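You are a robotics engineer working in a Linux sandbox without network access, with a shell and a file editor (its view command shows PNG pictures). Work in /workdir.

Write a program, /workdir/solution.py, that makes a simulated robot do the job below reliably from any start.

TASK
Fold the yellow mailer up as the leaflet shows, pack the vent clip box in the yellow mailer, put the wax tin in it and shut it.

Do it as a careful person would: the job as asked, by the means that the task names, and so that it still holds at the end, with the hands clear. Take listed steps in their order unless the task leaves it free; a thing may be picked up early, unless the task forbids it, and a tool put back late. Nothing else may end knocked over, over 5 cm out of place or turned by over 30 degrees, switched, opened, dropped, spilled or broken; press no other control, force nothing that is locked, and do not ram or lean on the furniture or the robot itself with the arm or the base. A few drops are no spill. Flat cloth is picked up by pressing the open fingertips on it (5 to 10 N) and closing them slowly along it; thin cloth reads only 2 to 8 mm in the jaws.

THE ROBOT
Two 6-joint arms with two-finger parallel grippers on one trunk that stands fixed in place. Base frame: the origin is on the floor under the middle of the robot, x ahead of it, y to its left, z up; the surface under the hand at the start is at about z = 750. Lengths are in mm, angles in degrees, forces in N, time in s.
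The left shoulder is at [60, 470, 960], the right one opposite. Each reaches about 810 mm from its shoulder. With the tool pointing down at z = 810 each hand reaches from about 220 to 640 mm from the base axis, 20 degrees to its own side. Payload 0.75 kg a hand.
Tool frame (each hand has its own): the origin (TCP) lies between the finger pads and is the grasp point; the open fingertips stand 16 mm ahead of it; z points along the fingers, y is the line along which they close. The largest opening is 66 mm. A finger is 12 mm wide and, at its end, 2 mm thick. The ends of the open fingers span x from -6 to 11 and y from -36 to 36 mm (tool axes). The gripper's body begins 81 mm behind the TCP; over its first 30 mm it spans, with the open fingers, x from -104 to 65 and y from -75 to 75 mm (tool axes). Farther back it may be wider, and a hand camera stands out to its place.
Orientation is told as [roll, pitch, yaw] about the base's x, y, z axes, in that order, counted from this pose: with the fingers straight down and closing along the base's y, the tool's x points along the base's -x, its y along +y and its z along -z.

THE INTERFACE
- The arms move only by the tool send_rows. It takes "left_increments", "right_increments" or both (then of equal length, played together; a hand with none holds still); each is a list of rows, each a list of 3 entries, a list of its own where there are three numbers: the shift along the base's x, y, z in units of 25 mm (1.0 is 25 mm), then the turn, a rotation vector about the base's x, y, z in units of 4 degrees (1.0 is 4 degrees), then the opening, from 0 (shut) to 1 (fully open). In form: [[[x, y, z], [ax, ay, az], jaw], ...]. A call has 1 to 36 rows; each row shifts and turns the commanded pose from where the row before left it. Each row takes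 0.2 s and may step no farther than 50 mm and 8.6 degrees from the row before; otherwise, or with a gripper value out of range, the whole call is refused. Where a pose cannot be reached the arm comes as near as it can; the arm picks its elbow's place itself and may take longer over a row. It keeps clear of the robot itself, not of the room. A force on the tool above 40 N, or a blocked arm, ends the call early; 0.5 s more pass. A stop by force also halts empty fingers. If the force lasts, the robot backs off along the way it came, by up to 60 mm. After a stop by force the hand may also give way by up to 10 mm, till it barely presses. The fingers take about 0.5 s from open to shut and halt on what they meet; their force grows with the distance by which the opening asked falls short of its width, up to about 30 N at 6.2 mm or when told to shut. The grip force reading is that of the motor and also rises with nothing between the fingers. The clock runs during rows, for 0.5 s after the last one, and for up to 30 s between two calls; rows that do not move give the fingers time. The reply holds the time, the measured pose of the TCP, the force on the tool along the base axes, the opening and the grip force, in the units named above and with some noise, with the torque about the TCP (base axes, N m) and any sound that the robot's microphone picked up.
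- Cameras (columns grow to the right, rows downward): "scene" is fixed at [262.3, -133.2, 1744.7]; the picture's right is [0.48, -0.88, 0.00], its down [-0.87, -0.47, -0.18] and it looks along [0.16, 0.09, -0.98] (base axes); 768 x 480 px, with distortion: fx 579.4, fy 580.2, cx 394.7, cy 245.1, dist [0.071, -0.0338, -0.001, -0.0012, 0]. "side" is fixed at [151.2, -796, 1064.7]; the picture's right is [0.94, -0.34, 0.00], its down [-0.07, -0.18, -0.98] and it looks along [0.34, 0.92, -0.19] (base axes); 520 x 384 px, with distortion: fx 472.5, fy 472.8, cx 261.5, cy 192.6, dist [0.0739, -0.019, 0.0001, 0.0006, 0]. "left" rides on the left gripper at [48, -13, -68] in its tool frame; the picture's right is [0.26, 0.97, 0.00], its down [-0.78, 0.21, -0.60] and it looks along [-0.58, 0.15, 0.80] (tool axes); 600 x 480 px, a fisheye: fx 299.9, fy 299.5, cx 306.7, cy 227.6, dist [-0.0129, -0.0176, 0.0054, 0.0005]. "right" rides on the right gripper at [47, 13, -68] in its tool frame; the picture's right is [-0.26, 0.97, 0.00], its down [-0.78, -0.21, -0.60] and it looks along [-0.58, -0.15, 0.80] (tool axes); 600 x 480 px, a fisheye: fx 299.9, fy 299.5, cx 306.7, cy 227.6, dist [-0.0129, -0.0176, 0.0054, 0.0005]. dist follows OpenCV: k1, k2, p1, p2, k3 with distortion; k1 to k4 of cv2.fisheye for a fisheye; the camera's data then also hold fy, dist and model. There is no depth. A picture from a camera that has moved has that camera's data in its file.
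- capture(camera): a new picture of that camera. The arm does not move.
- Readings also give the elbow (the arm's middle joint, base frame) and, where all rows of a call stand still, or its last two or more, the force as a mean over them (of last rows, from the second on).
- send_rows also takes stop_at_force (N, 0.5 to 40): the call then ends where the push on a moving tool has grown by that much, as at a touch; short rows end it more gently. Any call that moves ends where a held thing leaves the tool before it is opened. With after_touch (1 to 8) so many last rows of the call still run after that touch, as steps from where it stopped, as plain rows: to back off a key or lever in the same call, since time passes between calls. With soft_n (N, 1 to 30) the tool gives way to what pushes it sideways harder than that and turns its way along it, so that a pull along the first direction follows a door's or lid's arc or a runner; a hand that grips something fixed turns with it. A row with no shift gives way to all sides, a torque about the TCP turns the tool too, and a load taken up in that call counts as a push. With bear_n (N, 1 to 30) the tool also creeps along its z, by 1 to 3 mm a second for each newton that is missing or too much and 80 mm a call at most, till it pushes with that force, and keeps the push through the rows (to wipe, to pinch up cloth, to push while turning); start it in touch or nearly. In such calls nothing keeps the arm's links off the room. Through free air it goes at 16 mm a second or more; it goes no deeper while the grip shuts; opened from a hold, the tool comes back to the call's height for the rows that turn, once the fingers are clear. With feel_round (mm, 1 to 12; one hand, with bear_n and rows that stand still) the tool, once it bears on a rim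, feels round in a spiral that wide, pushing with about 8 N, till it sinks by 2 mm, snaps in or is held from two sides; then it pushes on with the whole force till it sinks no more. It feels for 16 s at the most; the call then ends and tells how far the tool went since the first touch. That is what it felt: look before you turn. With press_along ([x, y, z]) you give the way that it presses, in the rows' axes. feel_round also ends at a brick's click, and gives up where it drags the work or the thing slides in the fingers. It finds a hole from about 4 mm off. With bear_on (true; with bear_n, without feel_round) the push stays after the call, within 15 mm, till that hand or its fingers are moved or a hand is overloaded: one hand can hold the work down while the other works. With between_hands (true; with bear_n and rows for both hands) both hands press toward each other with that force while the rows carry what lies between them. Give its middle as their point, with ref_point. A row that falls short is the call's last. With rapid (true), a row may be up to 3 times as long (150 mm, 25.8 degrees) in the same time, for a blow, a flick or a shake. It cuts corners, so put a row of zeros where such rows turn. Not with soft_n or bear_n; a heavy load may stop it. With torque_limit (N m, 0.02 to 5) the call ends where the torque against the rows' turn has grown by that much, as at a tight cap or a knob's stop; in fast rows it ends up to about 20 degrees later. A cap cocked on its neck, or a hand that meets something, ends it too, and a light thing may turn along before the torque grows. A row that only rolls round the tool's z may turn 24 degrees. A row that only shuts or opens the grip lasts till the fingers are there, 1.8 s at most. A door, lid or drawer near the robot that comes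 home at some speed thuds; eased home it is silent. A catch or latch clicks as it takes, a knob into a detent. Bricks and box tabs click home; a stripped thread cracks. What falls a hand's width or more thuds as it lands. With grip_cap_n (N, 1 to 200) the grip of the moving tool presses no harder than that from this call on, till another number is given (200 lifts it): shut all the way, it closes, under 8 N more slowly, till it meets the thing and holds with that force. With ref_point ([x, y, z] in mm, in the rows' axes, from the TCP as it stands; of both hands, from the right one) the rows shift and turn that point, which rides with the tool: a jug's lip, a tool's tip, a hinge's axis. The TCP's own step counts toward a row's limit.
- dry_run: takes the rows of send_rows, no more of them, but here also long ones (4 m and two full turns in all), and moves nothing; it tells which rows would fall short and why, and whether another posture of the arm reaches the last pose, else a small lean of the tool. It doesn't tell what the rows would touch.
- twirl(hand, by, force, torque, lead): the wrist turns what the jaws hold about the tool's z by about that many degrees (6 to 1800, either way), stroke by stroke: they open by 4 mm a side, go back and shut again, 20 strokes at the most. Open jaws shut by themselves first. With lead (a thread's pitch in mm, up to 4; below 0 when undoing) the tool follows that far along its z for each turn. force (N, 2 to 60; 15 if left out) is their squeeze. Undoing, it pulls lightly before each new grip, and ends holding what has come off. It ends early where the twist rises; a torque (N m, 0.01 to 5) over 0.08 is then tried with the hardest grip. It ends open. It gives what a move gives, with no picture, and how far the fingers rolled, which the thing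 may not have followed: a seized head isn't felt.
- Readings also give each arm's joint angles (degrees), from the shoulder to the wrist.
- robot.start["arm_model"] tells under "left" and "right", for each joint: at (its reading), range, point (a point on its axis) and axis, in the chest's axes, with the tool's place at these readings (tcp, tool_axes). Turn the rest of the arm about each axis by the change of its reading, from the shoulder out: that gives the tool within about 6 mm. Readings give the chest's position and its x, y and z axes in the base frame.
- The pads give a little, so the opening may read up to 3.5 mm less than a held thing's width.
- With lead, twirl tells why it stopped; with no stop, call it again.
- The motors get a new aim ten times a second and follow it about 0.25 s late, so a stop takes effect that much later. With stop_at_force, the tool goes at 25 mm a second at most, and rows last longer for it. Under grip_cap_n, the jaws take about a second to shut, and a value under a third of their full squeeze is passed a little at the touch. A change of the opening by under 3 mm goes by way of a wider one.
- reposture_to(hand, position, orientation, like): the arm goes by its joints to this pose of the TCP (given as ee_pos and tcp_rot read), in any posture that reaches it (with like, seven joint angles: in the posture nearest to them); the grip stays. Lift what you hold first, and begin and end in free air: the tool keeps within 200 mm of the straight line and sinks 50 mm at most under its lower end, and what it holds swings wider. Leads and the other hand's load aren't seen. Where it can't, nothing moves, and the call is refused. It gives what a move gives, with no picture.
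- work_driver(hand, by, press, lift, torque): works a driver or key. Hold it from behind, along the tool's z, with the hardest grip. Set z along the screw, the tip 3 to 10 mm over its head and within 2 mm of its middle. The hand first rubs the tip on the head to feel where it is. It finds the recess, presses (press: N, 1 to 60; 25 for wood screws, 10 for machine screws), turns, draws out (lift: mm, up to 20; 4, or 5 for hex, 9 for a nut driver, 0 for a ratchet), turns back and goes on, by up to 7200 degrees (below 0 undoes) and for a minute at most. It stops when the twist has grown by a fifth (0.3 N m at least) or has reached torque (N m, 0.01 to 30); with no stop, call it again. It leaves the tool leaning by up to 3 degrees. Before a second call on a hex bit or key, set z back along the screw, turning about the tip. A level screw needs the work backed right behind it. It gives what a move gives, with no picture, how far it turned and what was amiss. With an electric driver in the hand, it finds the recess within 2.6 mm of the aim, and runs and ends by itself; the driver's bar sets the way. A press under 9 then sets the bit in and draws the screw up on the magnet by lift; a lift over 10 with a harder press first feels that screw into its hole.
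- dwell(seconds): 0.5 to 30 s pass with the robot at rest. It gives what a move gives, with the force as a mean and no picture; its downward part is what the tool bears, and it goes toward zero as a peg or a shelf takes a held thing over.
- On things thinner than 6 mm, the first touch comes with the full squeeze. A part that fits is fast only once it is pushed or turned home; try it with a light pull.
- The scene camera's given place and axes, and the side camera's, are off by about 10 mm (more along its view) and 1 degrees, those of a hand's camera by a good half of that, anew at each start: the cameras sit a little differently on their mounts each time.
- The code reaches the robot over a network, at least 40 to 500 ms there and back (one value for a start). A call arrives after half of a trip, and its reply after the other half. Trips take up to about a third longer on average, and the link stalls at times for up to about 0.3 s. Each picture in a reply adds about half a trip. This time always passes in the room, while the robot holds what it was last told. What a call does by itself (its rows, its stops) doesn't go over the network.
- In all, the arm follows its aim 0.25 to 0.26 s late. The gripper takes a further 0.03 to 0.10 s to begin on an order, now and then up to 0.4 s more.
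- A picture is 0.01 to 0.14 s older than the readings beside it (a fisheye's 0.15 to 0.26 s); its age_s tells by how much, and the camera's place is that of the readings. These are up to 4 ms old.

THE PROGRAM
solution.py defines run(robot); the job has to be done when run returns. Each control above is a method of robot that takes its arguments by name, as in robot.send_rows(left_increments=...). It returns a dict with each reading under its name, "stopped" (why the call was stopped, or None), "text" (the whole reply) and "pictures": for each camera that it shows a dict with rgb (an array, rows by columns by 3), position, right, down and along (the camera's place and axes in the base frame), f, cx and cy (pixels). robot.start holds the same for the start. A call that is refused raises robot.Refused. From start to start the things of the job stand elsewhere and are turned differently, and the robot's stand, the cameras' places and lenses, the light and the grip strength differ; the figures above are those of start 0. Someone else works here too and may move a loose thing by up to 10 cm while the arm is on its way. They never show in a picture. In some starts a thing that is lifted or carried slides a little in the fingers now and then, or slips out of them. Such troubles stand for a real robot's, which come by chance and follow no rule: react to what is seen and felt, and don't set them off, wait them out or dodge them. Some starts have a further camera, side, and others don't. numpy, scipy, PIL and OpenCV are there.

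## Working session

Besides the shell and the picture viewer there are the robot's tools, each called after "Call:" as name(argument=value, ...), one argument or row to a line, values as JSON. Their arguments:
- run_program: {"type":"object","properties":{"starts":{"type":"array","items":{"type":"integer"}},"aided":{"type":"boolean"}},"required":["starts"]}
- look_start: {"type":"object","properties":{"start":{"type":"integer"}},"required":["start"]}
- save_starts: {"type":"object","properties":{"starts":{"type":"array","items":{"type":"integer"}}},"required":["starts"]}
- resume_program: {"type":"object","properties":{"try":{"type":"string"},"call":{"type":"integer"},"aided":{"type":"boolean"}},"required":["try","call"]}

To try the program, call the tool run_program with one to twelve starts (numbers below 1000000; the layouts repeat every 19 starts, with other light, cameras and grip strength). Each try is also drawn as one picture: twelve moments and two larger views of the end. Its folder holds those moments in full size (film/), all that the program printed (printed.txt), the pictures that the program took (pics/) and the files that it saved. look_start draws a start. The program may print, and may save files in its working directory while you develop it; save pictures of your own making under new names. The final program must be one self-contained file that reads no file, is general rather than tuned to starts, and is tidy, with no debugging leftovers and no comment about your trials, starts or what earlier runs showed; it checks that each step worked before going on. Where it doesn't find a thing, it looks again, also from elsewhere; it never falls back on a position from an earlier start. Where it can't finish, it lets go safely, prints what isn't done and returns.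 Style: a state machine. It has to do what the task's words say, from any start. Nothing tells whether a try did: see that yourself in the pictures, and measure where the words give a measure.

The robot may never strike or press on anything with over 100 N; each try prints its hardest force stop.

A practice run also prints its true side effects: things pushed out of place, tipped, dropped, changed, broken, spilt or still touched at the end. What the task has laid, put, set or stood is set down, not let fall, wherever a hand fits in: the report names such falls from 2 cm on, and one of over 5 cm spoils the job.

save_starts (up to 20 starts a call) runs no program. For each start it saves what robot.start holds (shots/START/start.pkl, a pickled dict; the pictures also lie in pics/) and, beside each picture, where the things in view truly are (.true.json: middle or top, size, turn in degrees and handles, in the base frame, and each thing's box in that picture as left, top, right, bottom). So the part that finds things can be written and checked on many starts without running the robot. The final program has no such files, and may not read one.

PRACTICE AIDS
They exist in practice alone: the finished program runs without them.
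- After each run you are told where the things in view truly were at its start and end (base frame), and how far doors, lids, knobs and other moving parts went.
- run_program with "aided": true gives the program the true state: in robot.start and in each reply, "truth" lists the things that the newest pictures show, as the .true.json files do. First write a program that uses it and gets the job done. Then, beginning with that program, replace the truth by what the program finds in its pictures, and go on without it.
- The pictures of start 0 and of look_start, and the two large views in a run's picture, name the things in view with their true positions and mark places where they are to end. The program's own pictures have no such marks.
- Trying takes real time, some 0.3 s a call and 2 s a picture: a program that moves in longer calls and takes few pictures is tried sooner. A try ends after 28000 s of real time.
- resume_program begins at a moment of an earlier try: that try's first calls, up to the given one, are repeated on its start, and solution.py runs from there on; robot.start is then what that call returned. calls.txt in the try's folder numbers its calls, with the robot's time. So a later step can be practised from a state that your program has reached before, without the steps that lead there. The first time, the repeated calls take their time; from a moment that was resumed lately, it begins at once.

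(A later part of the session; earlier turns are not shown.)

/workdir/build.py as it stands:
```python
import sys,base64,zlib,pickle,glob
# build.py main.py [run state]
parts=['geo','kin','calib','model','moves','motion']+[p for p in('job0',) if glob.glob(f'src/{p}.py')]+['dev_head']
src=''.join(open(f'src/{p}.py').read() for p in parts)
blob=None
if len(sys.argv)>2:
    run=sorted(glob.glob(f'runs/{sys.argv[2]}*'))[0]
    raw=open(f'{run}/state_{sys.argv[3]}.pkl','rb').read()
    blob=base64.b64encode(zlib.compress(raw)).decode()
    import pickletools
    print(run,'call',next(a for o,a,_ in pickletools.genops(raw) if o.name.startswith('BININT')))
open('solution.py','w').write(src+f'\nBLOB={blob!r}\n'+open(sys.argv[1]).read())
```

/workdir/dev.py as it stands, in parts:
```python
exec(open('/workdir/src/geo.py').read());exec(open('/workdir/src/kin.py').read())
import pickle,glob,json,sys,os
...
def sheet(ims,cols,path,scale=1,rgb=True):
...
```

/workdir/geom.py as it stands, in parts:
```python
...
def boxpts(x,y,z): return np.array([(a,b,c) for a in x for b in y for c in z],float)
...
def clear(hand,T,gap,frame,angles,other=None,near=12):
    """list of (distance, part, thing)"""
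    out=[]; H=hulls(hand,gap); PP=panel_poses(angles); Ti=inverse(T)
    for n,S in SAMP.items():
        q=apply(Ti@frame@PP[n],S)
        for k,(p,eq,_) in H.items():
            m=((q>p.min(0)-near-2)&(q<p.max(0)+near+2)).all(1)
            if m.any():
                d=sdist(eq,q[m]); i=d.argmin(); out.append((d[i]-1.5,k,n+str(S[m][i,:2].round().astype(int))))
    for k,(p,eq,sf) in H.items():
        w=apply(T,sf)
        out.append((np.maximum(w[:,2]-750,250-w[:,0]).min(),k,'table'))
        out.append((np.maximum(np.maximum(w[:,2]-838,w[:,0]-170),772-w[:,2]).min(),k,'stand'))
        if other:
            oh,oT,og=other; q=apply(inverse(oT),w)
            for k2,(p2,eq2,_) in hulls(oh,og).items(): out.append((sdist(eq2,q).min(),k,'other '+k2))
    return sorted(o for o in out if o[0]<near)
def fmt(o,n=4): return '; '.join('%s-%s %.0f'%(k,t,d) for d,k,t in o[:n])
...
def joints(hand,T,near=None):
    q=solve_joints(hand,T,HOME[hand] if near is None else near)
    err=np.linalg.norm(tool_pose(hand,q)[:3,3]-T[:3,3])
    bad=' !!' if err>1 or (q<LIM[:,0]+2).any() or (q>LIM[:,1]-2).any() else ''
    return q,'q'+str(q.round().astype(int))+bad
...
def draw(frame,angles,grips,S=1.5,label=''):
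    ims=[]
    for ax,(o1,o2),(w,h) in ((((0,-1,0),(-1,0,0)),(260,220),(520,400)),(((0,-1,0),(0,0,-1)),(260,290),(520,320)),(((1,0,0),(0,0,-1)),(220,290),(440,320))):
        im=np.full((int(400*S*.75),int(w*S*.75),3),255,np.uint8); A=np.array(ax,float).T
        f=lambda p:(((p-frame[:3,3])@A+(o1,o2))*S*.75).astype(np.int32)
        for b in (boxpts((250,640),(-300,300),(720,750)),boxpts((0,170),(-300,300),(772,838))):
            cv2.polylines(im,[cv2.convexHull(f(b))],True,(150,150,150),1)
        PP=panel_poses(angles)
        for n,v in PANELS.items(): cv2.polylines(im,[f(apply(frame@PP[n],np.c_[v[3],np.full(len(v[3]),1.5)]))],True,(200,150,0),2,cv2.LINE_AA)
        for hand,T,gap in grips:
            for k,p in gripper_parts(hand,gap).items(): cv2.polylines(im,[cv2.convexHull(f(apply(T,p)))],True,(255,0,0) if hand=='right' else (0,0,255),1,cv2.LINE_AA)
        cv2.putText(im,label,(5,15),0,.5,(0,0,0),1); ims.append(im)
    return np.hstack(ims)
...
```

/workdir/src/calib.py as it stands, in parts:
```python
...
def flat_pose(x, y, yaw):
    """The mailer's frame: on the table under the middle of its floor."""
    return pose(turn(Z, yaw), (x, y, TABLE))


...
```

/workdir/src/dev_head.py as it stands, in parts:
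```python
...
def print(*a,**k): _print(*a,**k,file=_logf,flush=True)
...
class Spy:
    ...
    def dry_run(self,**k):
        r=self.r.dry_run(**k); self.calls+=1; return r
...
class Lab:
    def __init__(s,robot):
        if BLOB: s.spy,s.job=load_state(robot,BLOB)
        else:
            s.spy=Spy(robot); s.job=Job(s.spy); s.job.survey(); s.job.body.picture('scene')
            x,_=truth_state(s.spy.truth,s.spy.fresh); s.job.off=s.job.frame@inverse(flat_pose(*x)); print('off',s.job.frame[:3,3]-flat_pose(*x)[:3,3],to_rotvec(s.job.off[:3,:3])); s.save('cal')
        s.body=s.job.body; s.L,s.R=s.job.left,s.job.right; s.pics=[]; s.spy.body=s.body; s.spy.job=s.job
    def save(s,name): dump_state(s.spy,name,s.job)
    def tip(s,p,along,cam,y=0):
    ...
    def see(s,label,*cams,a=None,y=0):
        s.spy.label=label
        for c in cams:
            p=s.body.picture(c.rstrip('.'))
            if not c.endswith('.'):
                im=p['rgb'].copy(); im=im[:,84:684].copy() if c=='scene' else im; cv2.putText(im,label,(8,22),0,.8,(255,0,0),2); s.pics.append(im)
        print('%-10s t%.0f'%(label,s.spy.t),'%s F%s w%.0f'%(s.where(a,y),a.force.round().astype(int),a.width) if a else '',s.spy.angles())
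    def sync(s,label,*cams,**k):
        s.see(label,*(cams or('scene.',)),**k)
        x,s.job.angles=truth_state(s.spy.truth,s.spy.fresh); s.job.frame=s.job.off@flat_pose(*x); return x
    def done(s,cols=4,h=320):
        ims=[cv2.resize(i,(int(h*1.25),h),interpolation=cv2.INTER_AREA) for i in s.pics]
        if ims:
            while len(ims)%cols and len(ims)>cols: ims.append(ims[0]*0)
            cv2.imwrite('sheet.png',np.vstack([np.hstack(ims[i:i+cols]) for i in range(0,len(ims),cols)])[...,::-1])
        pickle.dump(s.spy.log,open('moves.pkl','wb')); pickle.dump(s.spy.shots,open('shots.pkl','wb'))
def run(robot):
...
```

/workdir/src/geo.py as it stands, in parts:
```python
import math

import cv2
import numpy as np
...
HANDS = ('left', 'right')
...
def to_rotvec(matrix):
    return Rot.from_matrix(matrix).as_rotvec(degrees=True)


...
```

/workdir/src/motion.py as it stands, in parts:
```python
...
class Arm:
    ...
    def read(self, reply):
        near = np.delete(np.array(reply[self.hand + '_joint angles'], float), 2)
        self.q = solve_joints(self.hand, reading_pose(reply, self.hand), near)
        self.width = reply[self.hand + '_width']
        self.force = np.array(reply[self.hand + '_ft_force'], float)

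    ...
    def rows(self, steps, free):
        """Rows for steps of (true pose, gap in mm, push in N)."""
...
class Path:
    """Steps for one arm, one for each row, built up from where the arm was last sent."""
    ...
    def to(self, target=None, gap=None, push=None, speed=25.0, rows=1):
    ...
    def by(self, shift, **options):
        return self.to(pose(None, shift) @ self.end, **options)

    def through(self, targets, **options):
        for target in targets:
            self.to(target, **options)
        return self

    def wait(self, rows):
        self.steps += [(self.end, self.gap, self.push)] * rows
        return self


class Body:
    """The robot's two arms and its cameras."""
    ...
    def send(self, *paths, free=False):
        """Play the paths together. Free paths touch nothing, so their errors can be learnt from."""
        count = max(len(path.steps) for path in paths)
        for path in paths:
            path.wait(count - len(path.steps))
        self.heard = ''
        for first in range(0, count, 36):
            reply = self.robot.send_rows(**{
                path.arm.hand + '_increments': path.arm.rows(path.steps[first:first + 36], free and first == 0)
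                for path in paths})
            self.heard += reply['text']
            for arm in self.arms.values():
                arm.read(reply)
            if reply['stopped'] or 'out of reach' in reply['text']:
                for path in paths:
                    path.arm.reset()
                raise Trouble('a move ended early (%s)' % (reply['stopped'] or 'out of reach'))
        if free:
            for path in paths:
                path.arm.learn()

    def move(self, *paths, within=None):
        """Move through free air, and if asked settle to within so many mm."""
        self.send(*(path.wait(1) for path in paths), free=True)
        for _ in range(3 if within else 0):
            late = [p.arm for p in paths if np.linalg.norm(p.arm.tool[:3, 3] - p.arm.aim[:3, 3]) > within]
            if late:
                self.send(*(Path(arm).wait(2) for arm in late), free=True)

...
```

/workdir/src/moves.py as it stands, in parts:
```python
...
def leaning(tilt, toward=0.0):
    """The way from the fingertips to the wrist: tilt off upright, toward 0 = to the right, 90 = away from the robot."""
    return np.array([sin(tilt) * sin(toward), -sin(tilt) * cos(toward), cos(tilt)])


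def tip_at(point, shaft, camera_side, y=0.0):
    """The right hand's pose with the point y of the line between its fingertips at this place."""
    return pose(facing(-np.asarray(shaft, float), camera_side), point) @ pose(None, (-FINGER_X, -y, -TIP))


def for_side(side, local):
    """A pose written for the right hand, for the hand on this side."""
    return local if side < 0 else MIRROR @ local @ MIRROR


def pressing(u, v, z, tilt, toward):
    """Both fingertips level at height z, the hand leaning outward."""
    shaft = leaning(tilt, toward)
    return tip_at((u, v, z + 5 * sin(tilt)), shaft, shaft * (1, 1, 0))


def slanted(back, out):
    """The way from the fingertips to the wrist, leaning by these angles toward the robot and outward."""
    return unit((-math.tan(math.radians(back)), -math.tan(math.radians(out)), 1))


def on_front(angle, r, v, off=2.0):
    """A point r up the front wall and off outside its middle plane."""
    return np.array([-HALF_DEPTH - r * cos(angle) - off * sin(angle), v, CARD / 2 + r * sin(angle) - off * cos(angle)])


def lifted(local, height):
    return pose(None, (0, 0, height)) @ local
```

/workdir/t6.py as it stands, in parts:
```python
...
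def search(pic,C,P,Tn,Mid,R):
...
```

View /workdir/pics/a.png

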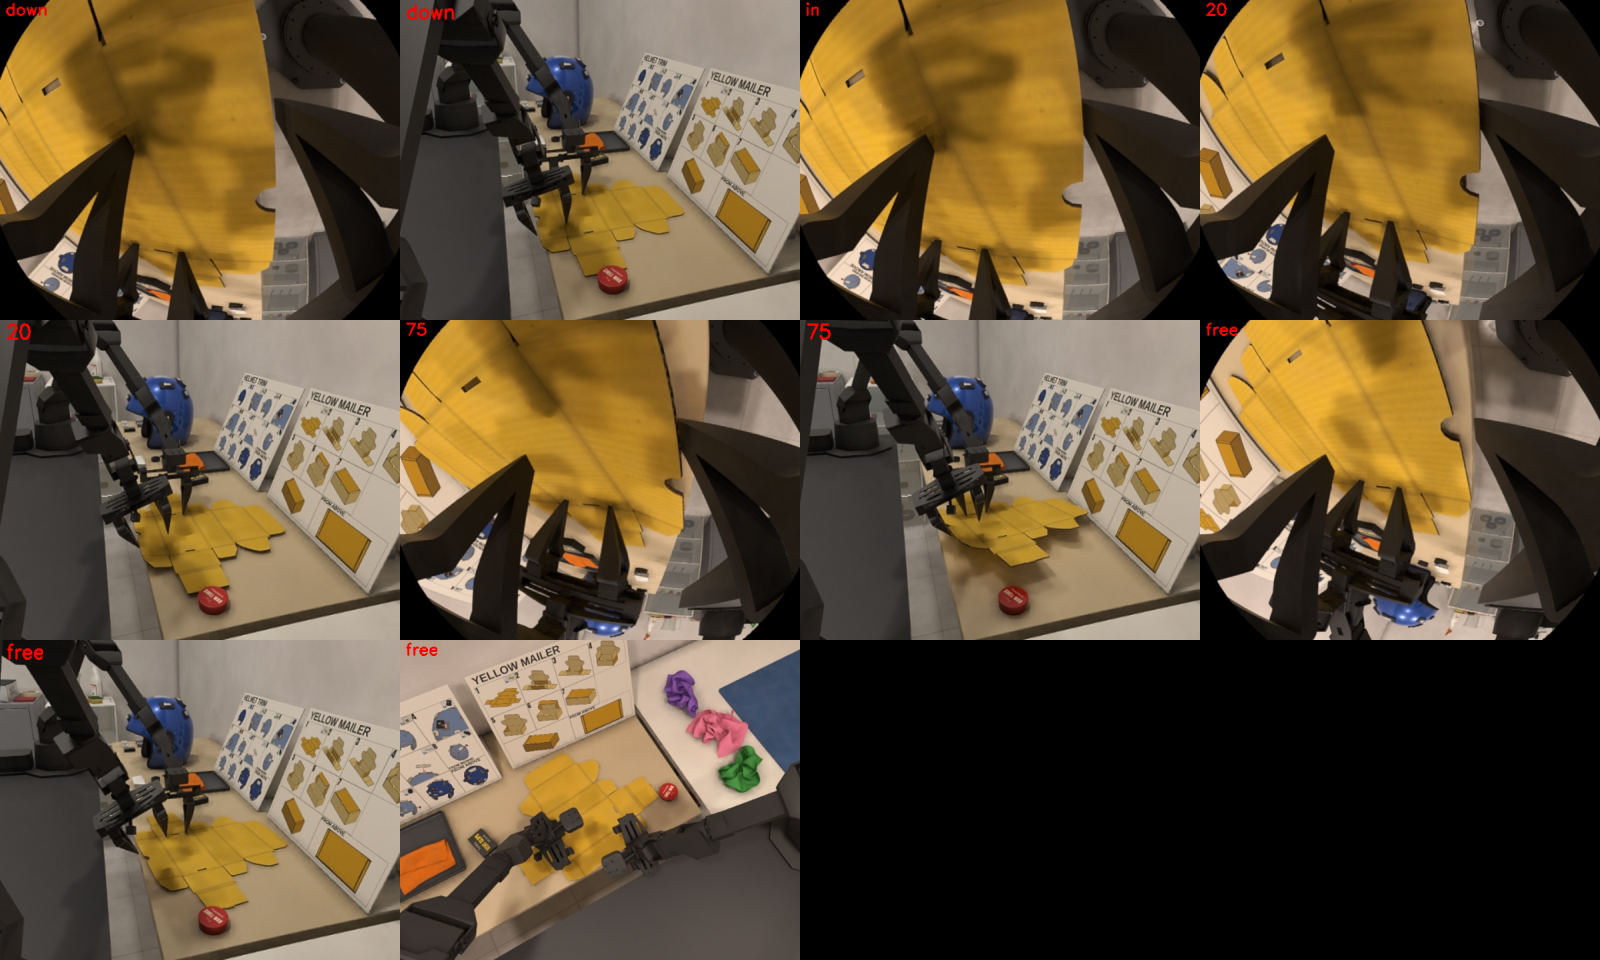

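```bash
cd /workdir; python3 - <<'E'
s=open('src/dev_head.py').read()
s=s.replace("""s.spy.body=s.body; s.spy.job=s.job
""","""s.spy.body=s.body; s.spy.job=s.job; s.paths=[]
        send=Body.send
        def logged(self,*paths,free=False):
            n=max(len(p.steps) for p in paths)
            rec=dict(call=s.spy.calls+1,label=s.spy.label,free=free,frame=s.job.frame,angles=dict(getattr(s.job,'angles',{})),q={h:a.q for h,a in self.arms.items()},steps={h:[(a.aim,a.gap)]*n for h,a in self.arms.items()},moving=[p.arm.hand for p in paths])
            for p in paths: p.wait(n-len(p.steps)); rec['steps'][p.arm.hand]=[x[:2] for x in p.steps]
            s.paths.append(rec); send(self,*paths,free=free)
        Body.send=logged
""")
s=s.replace("pickle.dump(s.spy.log,open('moves.pkl','wb'));","pickle.dump(s.spy.log,open('moves.pkl','wb')); pickle.dump(s.paths,open('paths.pkl','wb'));")
open('src/dev_head.py','w').write(s)
g=open('geom.py').read()
g=g.replace("w[:,0]-170)","w[:,0]-160)").replace("boxpts((0,170)","boxpts((0,160)")
open('geom.py','w').write(g)
E
cat > post.py <<'E'
# post.py [run]: clearances along the recorded paths
import sys,os
exec(open('/workdir/geom.py').read())
run=sorted(glob.glob(f'/workdir/runs/{sys.argv[1]}*'))[0] if len(sys.argv)>1 else max(glob.glob('/workdir/runs/*'),key=os.path.getmtime)
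for rec in pickle.load(open(run+'/paths.pkl','rb')):
    for h in rec['moving']:
        st=rec['steps'][h]; oh=[x for x in HANDS if x!=h][0]; worst={}; q=rec['q'][h]; q5=999; bad=''
        for k,(T,g) in enumerate(st):
            q,txt=joints(h,T,q); q5=min(q5,abs(q[4]))
            if '!!' in txt: bad=txt
            if k%2 and k<len(st)-1 or k and np.allclose(T,st[k-1][0]): continue
            oT,og=rec['steps'][oh][k]
            for d,p,t in clear(h,T,g,rec['frame'],rec['angles'],(oh,oT,og) if np.linalg.norm(oT[:3,3]-T[:3,3])<300 else None,5):
                card=not t.startswith(('table','stand','other'))
                if not rec['free'] and (card or p in('f+','f-') and t=='table'): continue
                if card and p in('f+','f-') and k<2: continue
                key=(p,t.split('[')[0])
                if d<worst.get(key,(99,))[0]: worst[key]=(d,k)
        o=['%s-%s %.0f@%d/%d'%(*a,d,k,len(st)) for a,(d,k) in sorted(worst.items(),key=lambda x:x[1])[:3]]
        if o or bad or q5<12: print('  ~%d %s %s:'%(rec['call'],rec['label'],h[0]),'; '.join(o),bad,'q5=%.0f'%q5 if q5<12 else '')
E
cat > last.sh <<'E'
#!/bin/bash
# last.sh [n]: logs of the newest n run folders
for r in $(ls -d /workdir/runs/* | tail -${1:-1}); do echo "## $r"; cat $r/log.txt; done
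cp $r/sheet.png /workdir/pics/a.png 2>/dev/null
[ -z "$1" ] && cd /workdir && python3 post.py $(basename $r)
true
E
cat > exp12.py <<'E'
def lifter(p,back,out): return tip_at(p,slanted(back,out),-Y,33)
def main(lab,body,L,R):
    job=lab.job; lab.sync('start'); F=job.frame; V=-35
    H=for_side(1,pressing(8,-25,2,36,10))
    body.move(*(Path(a).by((0,0,60)) for a in(L,R)))
    body.move(Path(L).to(F@lifted(H,60),gap=50).to(F@lifted(H,12)),Path(R).to(F@lifter((-110,V,70),16,8)).to(F@lifter((-110,V,20),16,8)),within=1.5)
    body.send(Path(L).to(F@H,push=(0,0,-14),speed=5).wait(1))
    body.move(Path(R).to(F@lifter((-110,V,3),16,8),speed=6).to(F@lifter((-107,V,-9),17,8),speed=4))
    lab.see('down','right.',a=R,y=33)
    body.send(Path(R).to(F@lifter((-100,V,-8),19,8),speed=2).wait(1))
    body.send(Path(R).to(F@lifter((-97,V,2),21,8),speed=3).to(F@lifter((-93,V,12),24,10),speed=3).wait(1))
    lab.see('20','right','side',a=R,y=33)
    body.send(Path(R).through([F@lifter(on_front(t,47,V),b,o) for t,b,o in((30,28,12),(45,30,14))],speed=5).wait(1))
    lab.see('45','right','side',a=R,y=33)
    body.send(Path(R).through([F@lifter(on_front(t,47,V),b,o) for t,b,o in((60,28,15),(75,24,15))],speed=5).wait(1))
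    lab.see('75','right','side',a=R,y=33)
    body.move(Path(R).to(F@lifter((-100,V,40),25,15),speed=8))
    lab.sync('free','right','side',a=R,y=33); lab.save('b1')
E
python3 build.py exp12.py 017 placed
```

```text
runs/017_start14 call 48
```

Call:
resume_program(
  try="017_start14",
  call=48,
  aided=true,
)

```text
start 14: the program ran to its end; ended at 107 s after 12 calls; force stops 0; side effects: mailer is still touched; picture: runs/019_start14/film.png
truly, at the start (base frame, mm): yellow mailer middle [370.0, 50.0, 751.0], turned -90.0 degrees; vent clip box middle [470.0, 282.0, 758.0], turned 16.0 degrees; yellow mailer inside top [374.0, 50.0, 753.0], turned -90.0 degrees; wax tin middle [354.0, -222.0, 758.0], turned -72.0 degrees; yellow mailer left inner wall middle [370.0, 238.0, 751.0], turned to -0.0 degrees (shut 90.0, open 0.0); yellow mailer left wall top middle [370.0, 206.0, 751.0], turned to -0.0 degrees (shut 90.0, open 0.0); yellow mailer left outer wall middle [370.0, 173.0, 751.0], turned to -0.0 degrees (shut 90.0, open 0.0); yellow mailer left front ear middle [296.0, 160.0, 751.0], turned to -0.0 degrees (shut 90.0, open 0.0); yellow mailer left back ear middle [445.0, 160.0, 751.0], turned to 0.0 degrees (shut 90.0, open 0.0); yellow mailer right front ear middle [296.0, -60.0, 751.0], turned to -0.0 degrees (shut 90.0, open 0.0); yellow mailer right outer wall middle [370.0, -73.0, 751.0], turned to -0.0 degrees (shut 90.0, open 0.0); yellow mailer right wall top middle [370.0, -106.0, 751.0], turned to -0.0 degrees (shut 90.0, open 0.0); pivot cap middle [315.0, 415.0, 756.0], turned -90.0 degrees; yellow mailer right inner wall middle [370.0, -138.0, 751.0], turned to -0.0 degrees (shut 90.0, open 0.0); yellow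 mailer front wall middle [294.0, 50.0, 751.0], turned to 0.0 degrees (shut 90.0, open 0.0); yellow mailer left lid wing middle [520.0, 153.0, 751.0], turned to 0.0 degrees (shut 90.0, open 0.0)
truly, at the end (base frame, mm): yellow mailer middle [349.0, 2.0, 751.0], turned -90.0 degrees; vent clip box middle [470.0, 282.0, 758.0], turned 16.0 degrees; yellow mailer inside top [353.0, 2.0, 753.0], turned -90.0 degrees; wax tin middle [352.0, -243.0, 758.0], turned -63.0 degrees; yellow mailer front wall middle [273.0, 2.0, 752.0], turned to 0.1 degrees (shut 90.0, open 0.0); yellow mailer right front ear middle [275.0, -108.0, 752.0], turned to 0.0 degrees (shut 90.0, open 0.0); yellow mailer back wall middle [425.0, 2.0, 751.0], turned to 0.0 degrees (shut 90.0, open 0.0); yellow mailer left outer wall middle [349.0, 125.0, 751.0], turned to 0.0 degrees (shut 90.0, open 0.0); yellow mailer left back ear middle [424.0, 112.0, 751.0], turned to 0.0 degrees (shut 90.0, open 0.0); yellow mailer left front ear middle [275.0, 112.0, 752.0], turned to 0.1 degrees (shut 90.0, open 0.0); yellow mailer right outer wall middle [349.0, -121.0, 752.0], turned to 0.1 degrees (shut 90.0, open 0.0); yellow mailer left wall top middle [349.0, 158.0, 752.0], turned to 0.2 degrees (shut 90.0, open 0.0); yellow mailer right wall top middle [349.0, -154.0, 752.0], turned to -0.0 degrees (shut 90.0, open 0.0); yellow mailer lid middle [500.0, 2.0, 752.0], turned to -0.0 degrees (shut 90.0, open 0.0); yellow mailer left inner wall middle [349.0, 190.0, 752.0], turned to -0.0 degrees (shut 90.0, open 0.0); yellow mailer left lid wing middle [499.0, 105.0, 752.0], turned to 0.0 degrees (shut 90.0, open 0.0)
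truly, parts that move: yellow mailer left inner wall turns from 90 (shut) to 0 (open) degrees: -0 at the start, -0 to -0 on the way, -0 at the end; yellow mailer left wall top turns from 90 (shut) to 0 (open) degrees: -0 at the start, -0 to 0.2 on the way, 0.2 at the end; yellow mailer left outer wall turns from 90 (shut) to 0 (open) degrees: -0 at the start, -0 to -0 on the way, 0 at the end; yellow mailer left front ear turns from 90 (shut) to 0 (open) degrees: -0 at the start, -0 to 0.1 on the way, 0.1 at the end; yellow mailer left back ear turns from 90 (shut) to 0 (open) degrees: 0 at the start, 0 to 0 on the way, 0 at the end; yellow mailer right front ear turns from 90 (shut) to 0 (open) degrees: -0 at the start, -0 to -0 on the way, 0 at the end; yellow mailer right outer wall turns from 90 (shut) to 0 (open) degrees: -0 at the start, -0 to 0.1 on the way, 0.1 at the end; yellow mailer right wall top turns from 90 (shut) to 0 (open) degrees: -0 at the start, -0 to -0 on the way, -0 at the end
```

```bash
cd /workdir; ./last.sh
```

```text
## /workdir/runs/019_start14
start      t0  M[348.7   2.6   0.2] t0 
   ! 56 right hand out of reach, approached as far as the arm can: row 5 (row 5: the arm would meet the robot's body; short by 3.0 mm and 
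TROUBLE a move ended early (out of reach)
trouble    t104  M[349.1   2.   -0. ] t0 
  ~56 start r: f+-front 2@2/7  
```

View /workdir/pics/a.png

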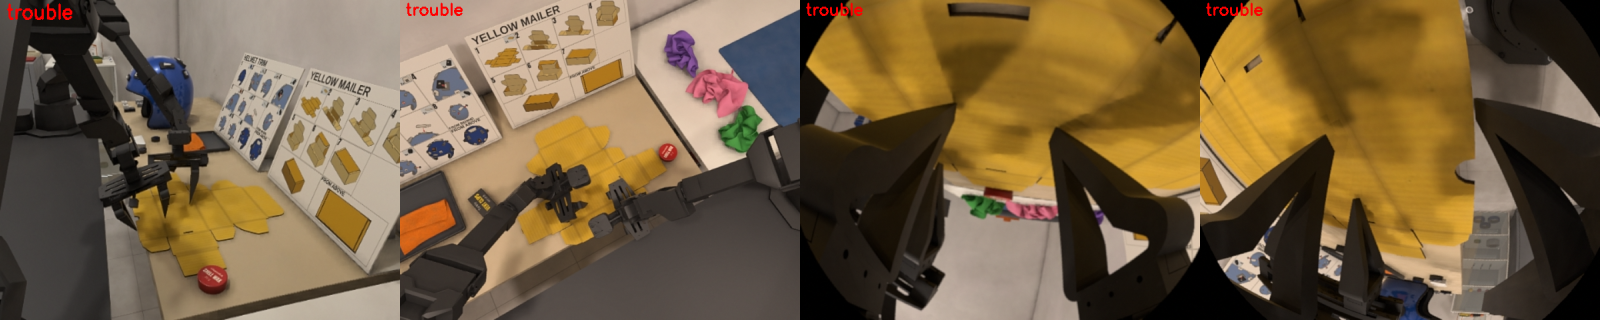

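```bash
cd /workdir; cat runs/019_start14/calls.txt | tail -8 | cut -c1-400; cat > exp13.py <<'E'
def lifter(p,back,out): return tip_at(p,slanted(back,out),-Y,33)
def main(lab,body,L,R):
    job=lab.job; lab.sync('start'); F=job.frame; V=-35
    H=for_side(1,pressing(8,-25,2,36,10))
    def dry(label,arm,targets):
        a=arm.aim; rows=[]
        for t in targets:
            rows.append([((t-a)[:3,3]/25).tolist(),(to_rotvec(t[:3,:3]@a[:3,:3].T)/4).tolist(),arm.gap/66]); a=t
        r=lab.spy.dry_run(**{arm.hand+'_increments':rows}); print(label,r['text'][:330])
        import re
        m=re.search(r'row (\d+)',r['text']); rec.append((label,arm.hand,targets,int(m.group(1)) if m else None,L.aim,R.aim,L.gap,R.gap))
    rec=[]
    body.move(*(Path(a).by((0,0,60)) for a in(L,R)))
    body.move(Path(L).by((0,150,60)),Path(R).to(F@lifter((-110,V,70),16,8)).to(F@lifter((-110,V,20),16,8)),within=1.5)
    for b,o in((17,8),(13,0),(25,8)):
        dry('alone %d %d'%(b,o),R,[F@lifter((u,V,-9),b,o) for u in range(-90,-150,-2)])
    body.move(Path(L).to(F@lifted(H,60),gap=50).to(F@lifted(H,5)))
    for b,o in((17,8),(17,15)):
        dry('both %d %d'%(b,o),R,[F@lifter((-103,v,-9),b,o) for v in range(-80,10,3)])
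    body.move(Path(R).to(F@lifter((-60,-100,60),16,8)))
    dry('v',R,[F@pressing(8,v,5,36,10) for v in range(-100,8,3)])
    dry('v',R,[F@pressing(8,v,5,15,0) for v in range(-100,8,3)])
    dry('v',R,[F@tip_at((0,v,30),leaning(20,0),-X) for v in range(-100,8,3)])
    dry('v',R,[F@tip_at((0,v,30),leaning(30,0),Y) for v in range(-100,8,3)])
    pickle.dump(rec,open('rec.pkl','wb'))
E
python3 build.py exp13.py 017 placed
```

```text
53 98.9 s send_rows
54 100.2 s send_rows
55 101.9 s send_rows
56 103.9 s send_rows
57 104.2 s capture
58 104.8 s capture
59 105.4 s capture
60 106.2 s capture
runs/017_start14 call 48
```

Call:
resume_program(
  try="017_start14",
  call=48,
  aided=true,
)

```text
start 14: the program ran to its end; ended at 110 s after 17 calls; force stops 0; side effects: none; picture: runs/020_start14/film.png
truly, at the start (base frame, mm): yellow mailer middle [370.0, 50.0, 751.0], turned -90.0 degrees; vent clip box middle [470.0, 282.0, 758.0], turned 16.0 degrees; yellow mailer inside top [374.0, 50.0, 753.0], turned -90.0 degrees; wax tin middle [354.0, -222.0, 758.0], turned -72.0 degrees; yellow mailer left inner wall middle [370.0, 238.0, 751.0], turned to -0.0 degrees (shut 90.0, open 0.0); yellow mailer left wall top middle [370.0, 206.0, 751.0], turned to -0.0 degrees (shut 90.0, open 0.0); yellow mailer left outer wall middle [370.0, 173.0, 751.0], turned to -0.0 degrees (shut 90.0, open 0.0); yellow mailer left front ear middle [296.0, 160.0, 751.0], turned to -0.0 degrees (shut 90.0, open 0.0); yellow mailer left back ear middle [445.0, 160.0, 751.0], turned to 0.0 degrees (shut 90.0, open 0.0); yellow mailer right front ear middle [296.0, -60.0, 751.0], turned to -0.0 degrees (shut 90.0, open 0.0); yellow mailer right outer wall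 middle [370.0, -73.0, 751.0], turned to -0.0 degrees (shut 90.0, open 0.0); yellow mailer right wall top middle [370.0, -106.0, 751.0], turned to -0.0 degrees (shut 90.0, open 0.0); pivot cap middle [315.0, 415.0, 756.0], turned -90.0 degrees; yellow mailer right inner wall middle [370.0, -138.0, 751.0], turned to -0.0 degrees (shut 90.0, open 0.0); yellow mailer front wall middle [294.0, 50.0, 751.0], turned to 0.0 degrees (shut 90.0, open 0.0); yellow mailer left lid wing middle [520.0, 153.0, 751.0], turned to 0.0 degrees (shut 90.0, open 0.0)
truly, at the end (base frame, mm): yellow mailer middle [349.0, 3.0, 752.0], turned -90.0 degrees; vent clip box middle [470.0, 282.0, 758.0], turned 16.0 degrees; yellow mailer inside top [353.0, 3.0, 753.0], turned -90.0 degrees; wax tin middle [352.0, -242.0, 758.0], turned -63.0 degrees; yellow mailer back wall middle [425.0, 3.0, 751.0], turned to 0.0 degrees (shut 90.0, open 0.0); yellow mailer right outer wall middle [349.0, -120.0, 751.0], turned to -0.0 degrees (shut 90.0, open 0.0); yellow mailer right front ear middle [274.0, -108.0, 752.0], turned to 0.0 degrees (shut 90.0, open 0.0); yellow mailer front wall middle [273.0, 2.0, 752.0], turned to 0.1 degrees (shut 90.0, open 0.0); yellow mailer left outer wall middle [348.0, 126.0, 752.0], turned to 0.0 degrees (shut 90.0, open 0.0); yellow mailer right wall top middle [349.0, -153.0, 751.0], turned to 0.0 degrees (shut 90.0, open 0.0); yellow mailer left back ear middle [423.0, 113.0, 752.0], turned to 0.0 degrees (shut 90.0, open 0.0); yellow mailer left front ear middle [274.0, 112.0, 752.0], turned to 0.1 degrees (shut 90.0, open 0.0); yellow mailer right inner wall middle [349.0, -185.0, 751.0], turned to -0.0 degrees (shut 90.0, open 0.0); yellow mailer left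 wall top middle [348.0, 158.0, 752.0], turned to 0.2 degrees (shut 90.0, open 0.0); yellow mailer right back ear middle [423.0, -107.0, 752.0], turned to 0.0 degrees (shut 90.0, open 0.0); yellow mailer lid middle [499.0, 3.0, 752.0], turned to 0.0 degrees (shut 90.0, open 0.0)
truly, parts that move: yellow mailer left inner wall turns from 90 (shut) to 0 (open) degrees: -0 at the start, -0 to -0 on the way, -0 at the end; yellow mailer left wall top turns from 90 (shut) to 0 (open) degrees: -0 at the start, -0 to 0.2 on the way, 0.2 at the end; yellow mailer left outer wall turns from 90 (shut) to 0 (open) degrees: -0 at the start, -0 to -0 on the way, 0 at the end; yellow mailer left front ear turns from 90 (shut) to 0 (open) degrees: -0 at the start, -0 to 0.1 on the way, 0.1 at the end; yellow mailer left back ear turns from 90 (shut) to 0 (open) degrees: 0 at the start, 0 to 0 on the way, 0 at the end; yellow mailer right front ear turns from 90 (shut) to 0 (open) degrees: -0 at the start, -0 to -0 on the way, 0 at the end; yellow mailer right outer wall turns from 90 (shut) to 0 (open) degrees: -0 at the start, -0 to -0 on the way, -0 at the end; yellow mailer right wall top turns from 90 (shut) to 0 (open) degrees: -0 at the start, -0 to -0 on the way, 0 at the end
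```

```bash
cd /workdir; ./last.sh 1; cat > t12.py <<'E'
exec(open('geom.py').read())
for label,h,T,row,La,Ra,lg,rg in pickle.load(open(sorted(glob.glob('runs/*'))[-1]+'/rec.pkl','rb')):
    if row is None: print(label,'ok'); row=len(T)
    o=clear(h,T[row-1],rg,flat_pose(2000,0,0),{},('left',La,lg),70)
    print(label,row,fmt([x for x in o if x[2]!='table'],5))
E
python3 t12.py
```

```text
## /workdir/runs/020_start14
start      t0  M[348.7   2.6   0.2] t0 
alone 17 8 every row is in reach
alone 13 0 every row is in reach
alone 25 8 right hand would fall short: row 8, 9, 10, 11, 12, 13, 14, 15, 16, 17, 18, 19, 20, 21, 22, 23, 24, 25, 26, 27, 28, 29, 30 (row 8: the arm would meet the robot's body; short by 5.0 mm and 0.0 degrees; no clear posture reaches the last pose from here; it does with the tool turned by [1.0, 30.0, 5.0] degrees about the base axes)
both 17 8 every row is in reach
both 17 15 every row is in reach
v every row is in reach
v right hand would fall short: row 34, 35, 36 (row 34: the arm would meet the other arm; short by 3.0 mm and 0.0 degrees; no clear posture reaches the last pose from here; it does with the tool turned by [-1.0, -14.0, -4.0] degrees about the base axes)
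v every row is in reach
v right hand would fall short: row 1, 2, 3, 4, 5, 6, 7, 8, 9, 10, 11, 12, 13, 14, 15, 16, 17, 18, 19, 20, 21, 22, 23, 24, 25, 26, 27, 28, 29, 30, 31, 32, 33, 34, 35, 36 (row 1: joint 6 at its end (1 is at the shoulder); short by 24.0 mm and 70.0 degrees; another posture of the arm reaches the last pose)
alone 17 8 ok
alone 17 8 30 rail-stand -20; f+b-stand -15; f+-stand -9; motor-stand 13; d405-stand 17
alone 13 0 ok
alone 13 0 30 rail-stand -12; f+b-stand -10; f+-stand -4; motor-stand 19; d405-stand 23
alone 25 8 8 rail-stand -4; f+b-stand 15; f+-stand 27; motor-stand 31; d405-stand 35
both 17 8 ok
both 17 8 30 rail-stand 10; rail-other d405 16; f--other f- 17; f--other f-b 20; f-b-other f-b 21
both 17 15 ok
both 17 15 30 rail-stand 10; rail-other d405 16; f--other f- 18; f--other f-b 24; d405-other rail 25
v ok
v 36 d405-other d405 -16; d405-other mount 1; mount-other d405 2; f--other f+ 6; f+-other f- 22
v 34 mount-other d405 -18; d405-other d405 -16; d405-other mount -13; d405-other motor -2; d405-other rail -2
v ok
v 36 rail-other d405 -17; f+b-other d405 -10; rail-other mount -1; f+-other rail 4; motor-other d405 5
v 1 cube-other d405 62
```

```bash
cd /workdir; python3 - <<'E'
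s=open('src/motion.py').read()
s=s.replace("""            if reply['stopped'] or 'out of reach' in reply['text']:
""","""            short = max(map(float, re.findall(r'short by ([\\d.]+) mm', reply['text'])), default=0.0)
            if reply['stopped'] or short > 6:
""")
open('src/motion.py','w').write(s)
s=open('src/geo.py').read().replace("import math\n","import math\nimport re\n"); open('src/geo.py','w').write(s)
s=open('src/dev_head.py').read().replace("l[:130]","l[:260]"); open('src/dev_head.py','w').write(s)
E
python3 build.py exp12.py 017 placed
```

```text
runs/017_start14 call 48
```

Call:
resume_program(
  try="017_start14",
  call=48,
  aided=true,
)

```text
start 14: the program ran to its end; ended at 108 s after 14 calls; force stops 0; side effects: mailer is still touched; picture: runs/021_start14/film.png
truly, at the start (base frame, mm): yellow mailer middle [370.0, 50.0, 751.0], turned -90.0 degrees; vent clip box middle [470.0, 282.0, 758.0], turned 16.0 degrees; yellow mailer inside top [374.0, 50.0, 753.0], turned -90.0 degrees; wax tin middle [354.0, -222.0, 758.0], turned -72.0 degrees; yellow mailer left inner wall middle [370.0, 238.0, 751.0], turned to -0.0 degrees (shut 90.0, open 0.0); yellow mailer left wall top middle [370.0, 206.0, 751.0], turned to -0.0 degrees (shut 90.0, open 0.0); yellow mailer left outer wall middle [370.0, 173.0, 751.0], turned to -0.0 degrees (shut 90.0, open 0.0); yellow mailer left front ear middle [296.0, 160.0, 751.0], turned to -0.0 degrees (shut 90.0, open 0.0); yellow mailer left back ear middle [445.0, 160.0, 751.0], turned to 0.0 degrees (shut 90.0, open 0.0); yellow mailer right front ear middle [296.0, -60.0, 751.0], turned to -0.0 degrees (shut 90.0, open 0.0); yellow mailer right outer wall middle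 [370.0, -73.0, 751.0], turned to -0.0 degrees (shut 90.0, open 0.0); yellow mailer right wall top middle [370.0, -106.0, 751.0], turned to -0.0 degrees (shut 90.0, open 0.0); pivot cap middle [315.0, 415.0, 756.0], turned -90.0 degrees; yellow mailer right inner wall middle [370.0, -138.0, 751.0], turned to -0.0 degrees (shut 90.0, open 0.0); yellow mailer front wall middle [294.0, 50.0, 751.0], turned to 0.0 degrees (shut 90.0, open 0.0); yellow mailer left lid wing middle [520.0, 153.0, 751.0], turned to 0.0 degrees (shut 90.0, open 0.0)
truly, at the end (base frame, mm): yellow mailer middle [349.0, 2.0, 751.0], turned -90.0 degrees; vent clip box middle [470.0, 282.0, 758.0], turned 16.0 degrees; yellow mailer inside top [353.0, 2.0, 753.0], turned -90.0 degrees; wax tin middle [352.0, -243.0, 758.0], turned -63.0 degrees; yellow mailer front wall middle [273.0, 2.0, 752.0], turned to 0.1 degrees (shut 90.0, open 0.0); yellow mailer back wall middle [425.0, 2.0, 751.0], turned to 0.0 degrees (shut 90.0, open 0.0); yellow mailer right front ear middle [275.0, -108.0, 752.0], turned to 0.0 degrees (shut 90.0, open 0.0); yellow mailer left outer wall middle [349.0, 125.0, 751.0], turned to 0.0 degrees (shut 90.0, open 0.0); yellow mailer left back ear middle [424.0, 112.0, 751.0], turned to 0.0 degrees (shut 90.0, open 0.0); yellow mailer left front ear middle [275.0, 112.0, 752.0], turned to 0.1 degrees (shut 90.0, open 0.0); yellow mailer right outer wall middle [349.0, -121.0, 752.0], turned to 0.1 degrees (shut 90.0, open 0.0); yellow mailer left wall top middle [349.0, 158.0, 752.0], turned to 0.2 degrees (shut 90.0, open 0.0); yellow mailer right wall top middle [349.0, -154.0, 752.0], turned to -0.0 degrees (shut 90.0, open 0.0); yellow mailer lid middle [500.0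, 2.0, 752.0], turned to -0.0 degrees (shut 90.0, open 0.0); yellow mailer left inner wall middle [349.0, 190.0, 752.0], turned to -0.0 degrees (shut 90.0, open 0.0); yellow mailer left lid wing middle [499.0, 105.0, 752.0], turned to 0.0 degrees (shut 90.0, open 0.0)
truly, parts that move: yellow mailer left inner wall turns from 90 (shut) to 0 (open) degrees: -0 at the start, -0 to -0 on the way, -0 at the end; yellow mailer left wall top turns from 90 (shut) to 0 (open) degrees: -0 at the start, -0 to 0.2 on the way, 0.2 at the end; yellow mailer left outer wall turns from 90 (shut) to 0 (open) degrees: -0 at the start, -0 to -0 on the way, 0 at the end; yellow mailer left front ear turns from 90 (shut) to 0 (open) degrees: -0 at the start, -0 to 0.1 on the way, 0.1 at the end; yellow mailer left back ear turns from 90 (shut) to 0 (open) degrees: 0 at the start, 0 to 0 on the way, 0 at the end; yellow mailer right front ear turns from 90 (shut) to 0 (open) degrees: -0 at the start, -0 to -0 on the way, 0 at the end; yellow mailer right outer wall turns from 90 (shut) to 0 (open) degrees: -0 at the start, -0 to 0.1 on the way, 0.1 at the end; yellow mailer right wall top turns from 90 (shut) to 0 (open) degrees: -0 at the start, -0 to -0 on the way, -0 at the end
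```

```bash
cd /workdir; ./last.sh
```

```text
## /workdir/runs/021_start14
start      t0  M[348.7   2.6   0.2] t0 
   ! 56 right hand out of reach, approached as far as the arm can: row 4 (row 4: the arm would meet the robot's body; short by 5.0 mm and 0.0 degrees)
down       t104 [-109.2  -36.5    5. ] F[ 0 -3  4] w66 M[348.8   2.   -0. ] t0 
   ! 58 right hand out of reach, approached as far as the arm can: row 1 (row 1: the arm would meet the robot's body; short by 9.0 mm and 1.0 degrees)
TROUBLE a move ended early (out of reach)
trouble    t105  M[349.1   1.8   0. ] t0 
  ~56 start r: f+-front 2@2/7  
```

View /workdir/pics/a.png

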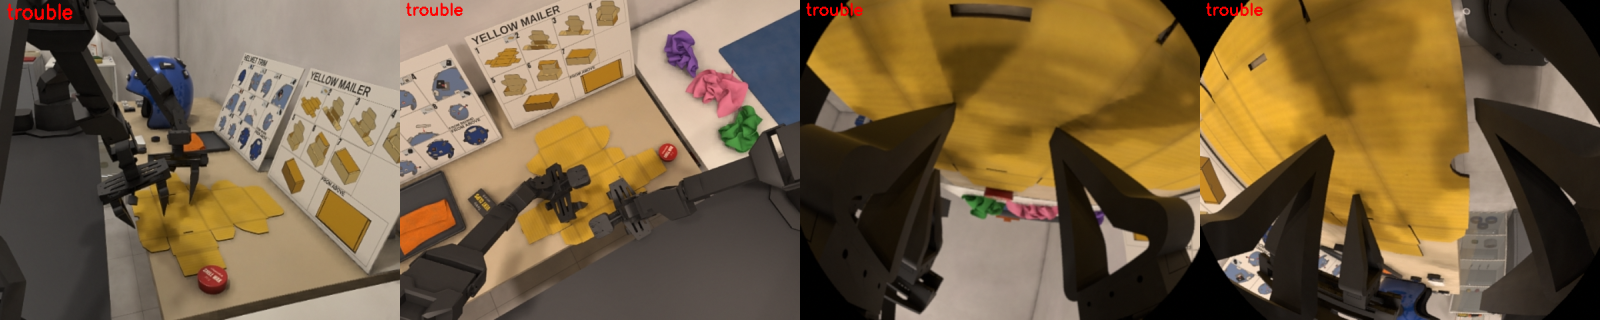

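```bash
cd /workdir; sed -i 's/w\[:,0\]-160)/w[:,0]-174)/; s/boxpts((0,160)/boxpts((0,174)/' geom.py; cat > exp12.py <<'E'
def lifter(p,back,out): return tip_at(p,slanted(back,out),-Y,33)
def main(lab,body,L,R):
    job=lab.job; lab.sync('start'); F=job.frame; V=-35
    H=for_side(1,pressing(8,-25,2,36,10))
    body.move(*(Path(a).by((0,0,60)) for a in(L,R)))
    body.move(Path(L).to(F@lifted(H,60),gap=50).to(F@lifted(H,12)),Path(R).to(F@lifter((-109,V,70),12,8)).to(F@lifter((-109,V,20),12,8)),within=1.5)
    body.send(Path(L).to(F@H,push=(0,0,-14),speed=5).wait(1))
    body.move(Path(R).to(F@lifter((-109,V,3),12,8),speed=6).to(F@lifter((-107,V,-8),13,8),speed=4))
    lab.see('down','right.',a=R,y=33)
    body.send(Path(R).to(F@lifter((-100,V,-7),15,8),speed=2).wait(1))
    body.send(Path(R).to(F@lifter((-97,V,2),17,8),speed=3).to(F@lifter((-93,V,12),20,10),speed=3).wait(1))
    lab.see('20','right','side',a=R,y=33)
    body.send(Path(R).through([F@lifter(on_front(t,47,V),b,o) for t,b,o in((30,25,12),(45,30,14))],speed=5).wait(1))
    lab.see('45','right','side',a=R,y=33)
    body.send(Path(R).through([F@lifter(on_front(t,47,V),b,o) for t,b,o in((60,28,15),(75,24,15))],speed=5).wait(1))
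    lab.see('75','right','side',a=R,y=33)
    body.move(Path(R).to(F@lifter((-100,V,40),25,15),speed=8))
    lab.sync('free','right','side',a=R,y=33); lab.save('b1')
E
python3 build.py exp12.py 017 placed
```

```text
runs/017_start14 call 48
```

Call:
resume_program(
  try="017_start14",
  call=48,
  aided=true,
)

```text
start 14: the program ran to its end; ended at 122 s after 22 calls; force stops 0; side effects: mailer is still touched; picture: runs/022_start14/film.png
truly, at the start (base frame, mm): yellow mailer middle [370.0, 50.0, 751.0], turned -90.0 degrees; vent clip box middle [470.0, 282.0, 758.0], turned 16.0 degrees; yellow mailer inside top [374.0, 50.0, 753.0], turned -90.0 degrees; wax tin middle [354.0, -222.0, 758.0], turned -72.0 degrees; yellow mailer left inner wall middle [370.0, 238.0, 751.0], turned to -0.0 degrees (shut 90.0, open 0.0); yellow mailer left wall top middle [370.0, 206.0, 751.0], turned to -0.0 degrees (shut 90.0, open 0.0); yellow mailer left outer wall middle [370.0, 173.0, 751.0], turned to -0.0 degrees (shut 90.0, open 0.0); yellow mailer left front ear middle [296.0, 160.0, 751.0], turned to -0.0 degrees (shut 90.0, open 0.0); yellow mailer left back ear middle [445.0, 160.0, 751.0], turned to 0.0 degrees (shut 90.0, open 0.0); yellow mailer right front ear middle [296.0, -60.0, 751.0], turned to -0.0 degrees (shut 90.0, open 0.0); yellow mailer right outer wall middle [370.0, -73.0, 751.0], turned to -0.0 degrees (shut 90.0, open 0.0); yellow mailer right wall top middle [370.0, -106.0, 751.0], turned to -0.0 degrees (shut 90.0, open 0.0); pivot cap middle [315.0, 415.0, 756.0], turned -90.0 degrees; yellow mailer right inner wall middle [370.0, -138.0, 751.0], turned to -0.0 degrees (shut 90.0, open 0.0); yellow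 mailer front wall middle [294.0, 50.0, 751.0], turned to 0.0 degrees (shut 90.0, open 0.0); yellow mailer left lid wing middle [520.0, 153.0, 751.0], turned to 0.0 degrees (shut 90.0, open 0.0)
truly, at the end (base frame, mm): yellow mailer middle [351.0, 1.0, 751.0], turned -89.0 degrees; vent clip box middle [470.0, 282.0, 758.0], turned 16.0 degrees; yellow mailer inside top [355.0, 1.0, 753.0], turned -89.0 degrees; wax tin middle [353.0, -244.0, 758.0], turned -64.0 degrees; yellow mailer front wall middle [279.0, 0.0, 766.0], turned to 28.9 degrees (shut 90.0, open 0.0); yellow mailer back wall middle [427.0, 1.0, 752.0], turned to 0.1 degrees (shut 90.0, open 0.0); yellow mailer left outer wall middle [350.0, 124.0, 751.0], turned to 0.0 degrees (shut 90.0, open 0.0); yellow mailer right front ear middle [281.0, -110.0, 765.0], turned to 0.0 degrees (shut 90.0, open 0.0); yellow mailer left back ear middle [424.0, 111.0, 752.0], turned to 0.0 degrees (shut 90.0, open 0.0); yellow mailer left front ear middle [279.0, 110.0, 765.0], turned to 0.1 degrees (shut 90.0, open 0.0); yellow mailer left wall top middle [349.0, 156.0, 752.0], turned to 0.2 degrees (shut 90.0, open 0.0); yellow mailer right outer wall middle [352.0, -122.0, 752.0], turned to 0.1 degrees (shut 90.0, open 0.0); yellow mailer lid middle [501.0, 2.0, 752.0], turned to -0.0 degrees (shut 90.0, open 0.0); yellow mailer left inner wall middle [349.0, 188.0, 752.0], turned to -0.0 degrees (shut 90.0, open 0.0); yellow mailer left lid wing middle [500.0, 105.0, 752.0], turned to 0.0 degrees (shut 90.0, open 0.0); yellow mailer right wall top middle [352.0, -155.0, 752.0], turned to -0.0 degrees (shut 90.0, open 0.0)
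truly, parts that move: yellow mailer left inner wall turns from 90 (shut) to 0 (open) degrees: -0 at the start, -0 to -0 on the way, -0 at the end; yellow mailer left wall top turns from 90 (shut) to 0 (open) degrees: -0 at the start, -0 to 0.2 on the way, 0.2 at the end; yellow mailer left outer wall turns from 90 (shut) to 0 (open) degrees: -0 at the start, -0 to -0 on the way, 0 at the end; yellow mailer left front ear turns from 90 (shut) to 0 (open) degrees: -0 at the start, -0 to 0.1 on the way, 0.1 at the end; yellow mailer left back ear turns from 90 (shut) to 0 (open) degrees: 0 at the start, 0 to 0 on the way, 0 at the end; yellow mailer right front ear turns from 90 (shut) to 0 (open) degrees: -0 at the start, -0 to -0 on the way, 0 at the end; yellow mailer right outer wall turns from 90 (shut) to 0 (open) degrees: -0 at the start, -0 to 0.1 on the way, 0.1 at the end; yellow mailer right wall top turns from 90 (shut) to 0 (open) degrees: -0 at the start, -0 to -0 on the way, -0 at the end
```

```bash
cd /workdir; ./last.sh
```

```text
## /workdir/runs/022_start14
start      t0  M[348.7   2.6   0.2] t0 
down       t104 [-106.2  -32.8   -6.8] F[0 1 3] w66 M[349.1   1.8   0. ] t0 
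20         t110 [-100.1  -35.     5.9] F[ 2 11 -9] w66 M[349.8   1.    0.4] t0 F 13
45         t113 [-90.7 -34.7  26.6] F[ 0  8 -9] w66 M[350.4   0.8   0.6] t0 F 34
75         t117 [-72.9 -32.3  41.8] F[-6 -5 -4] w66 M[350.6   0.6   0.5] t0 F 58
free       t120 [-98.4 -33.4  40. ] F[ 3 10 -6] w66 M[350.7   0.6   0.6] t0 F 29
== state b1 call 70
  ~56 start r: f+-front 2@2/7; rail-stand 3@4/7; f--front 5@4/7  
  ~58 down r: rail-stand 3@0/5  
```

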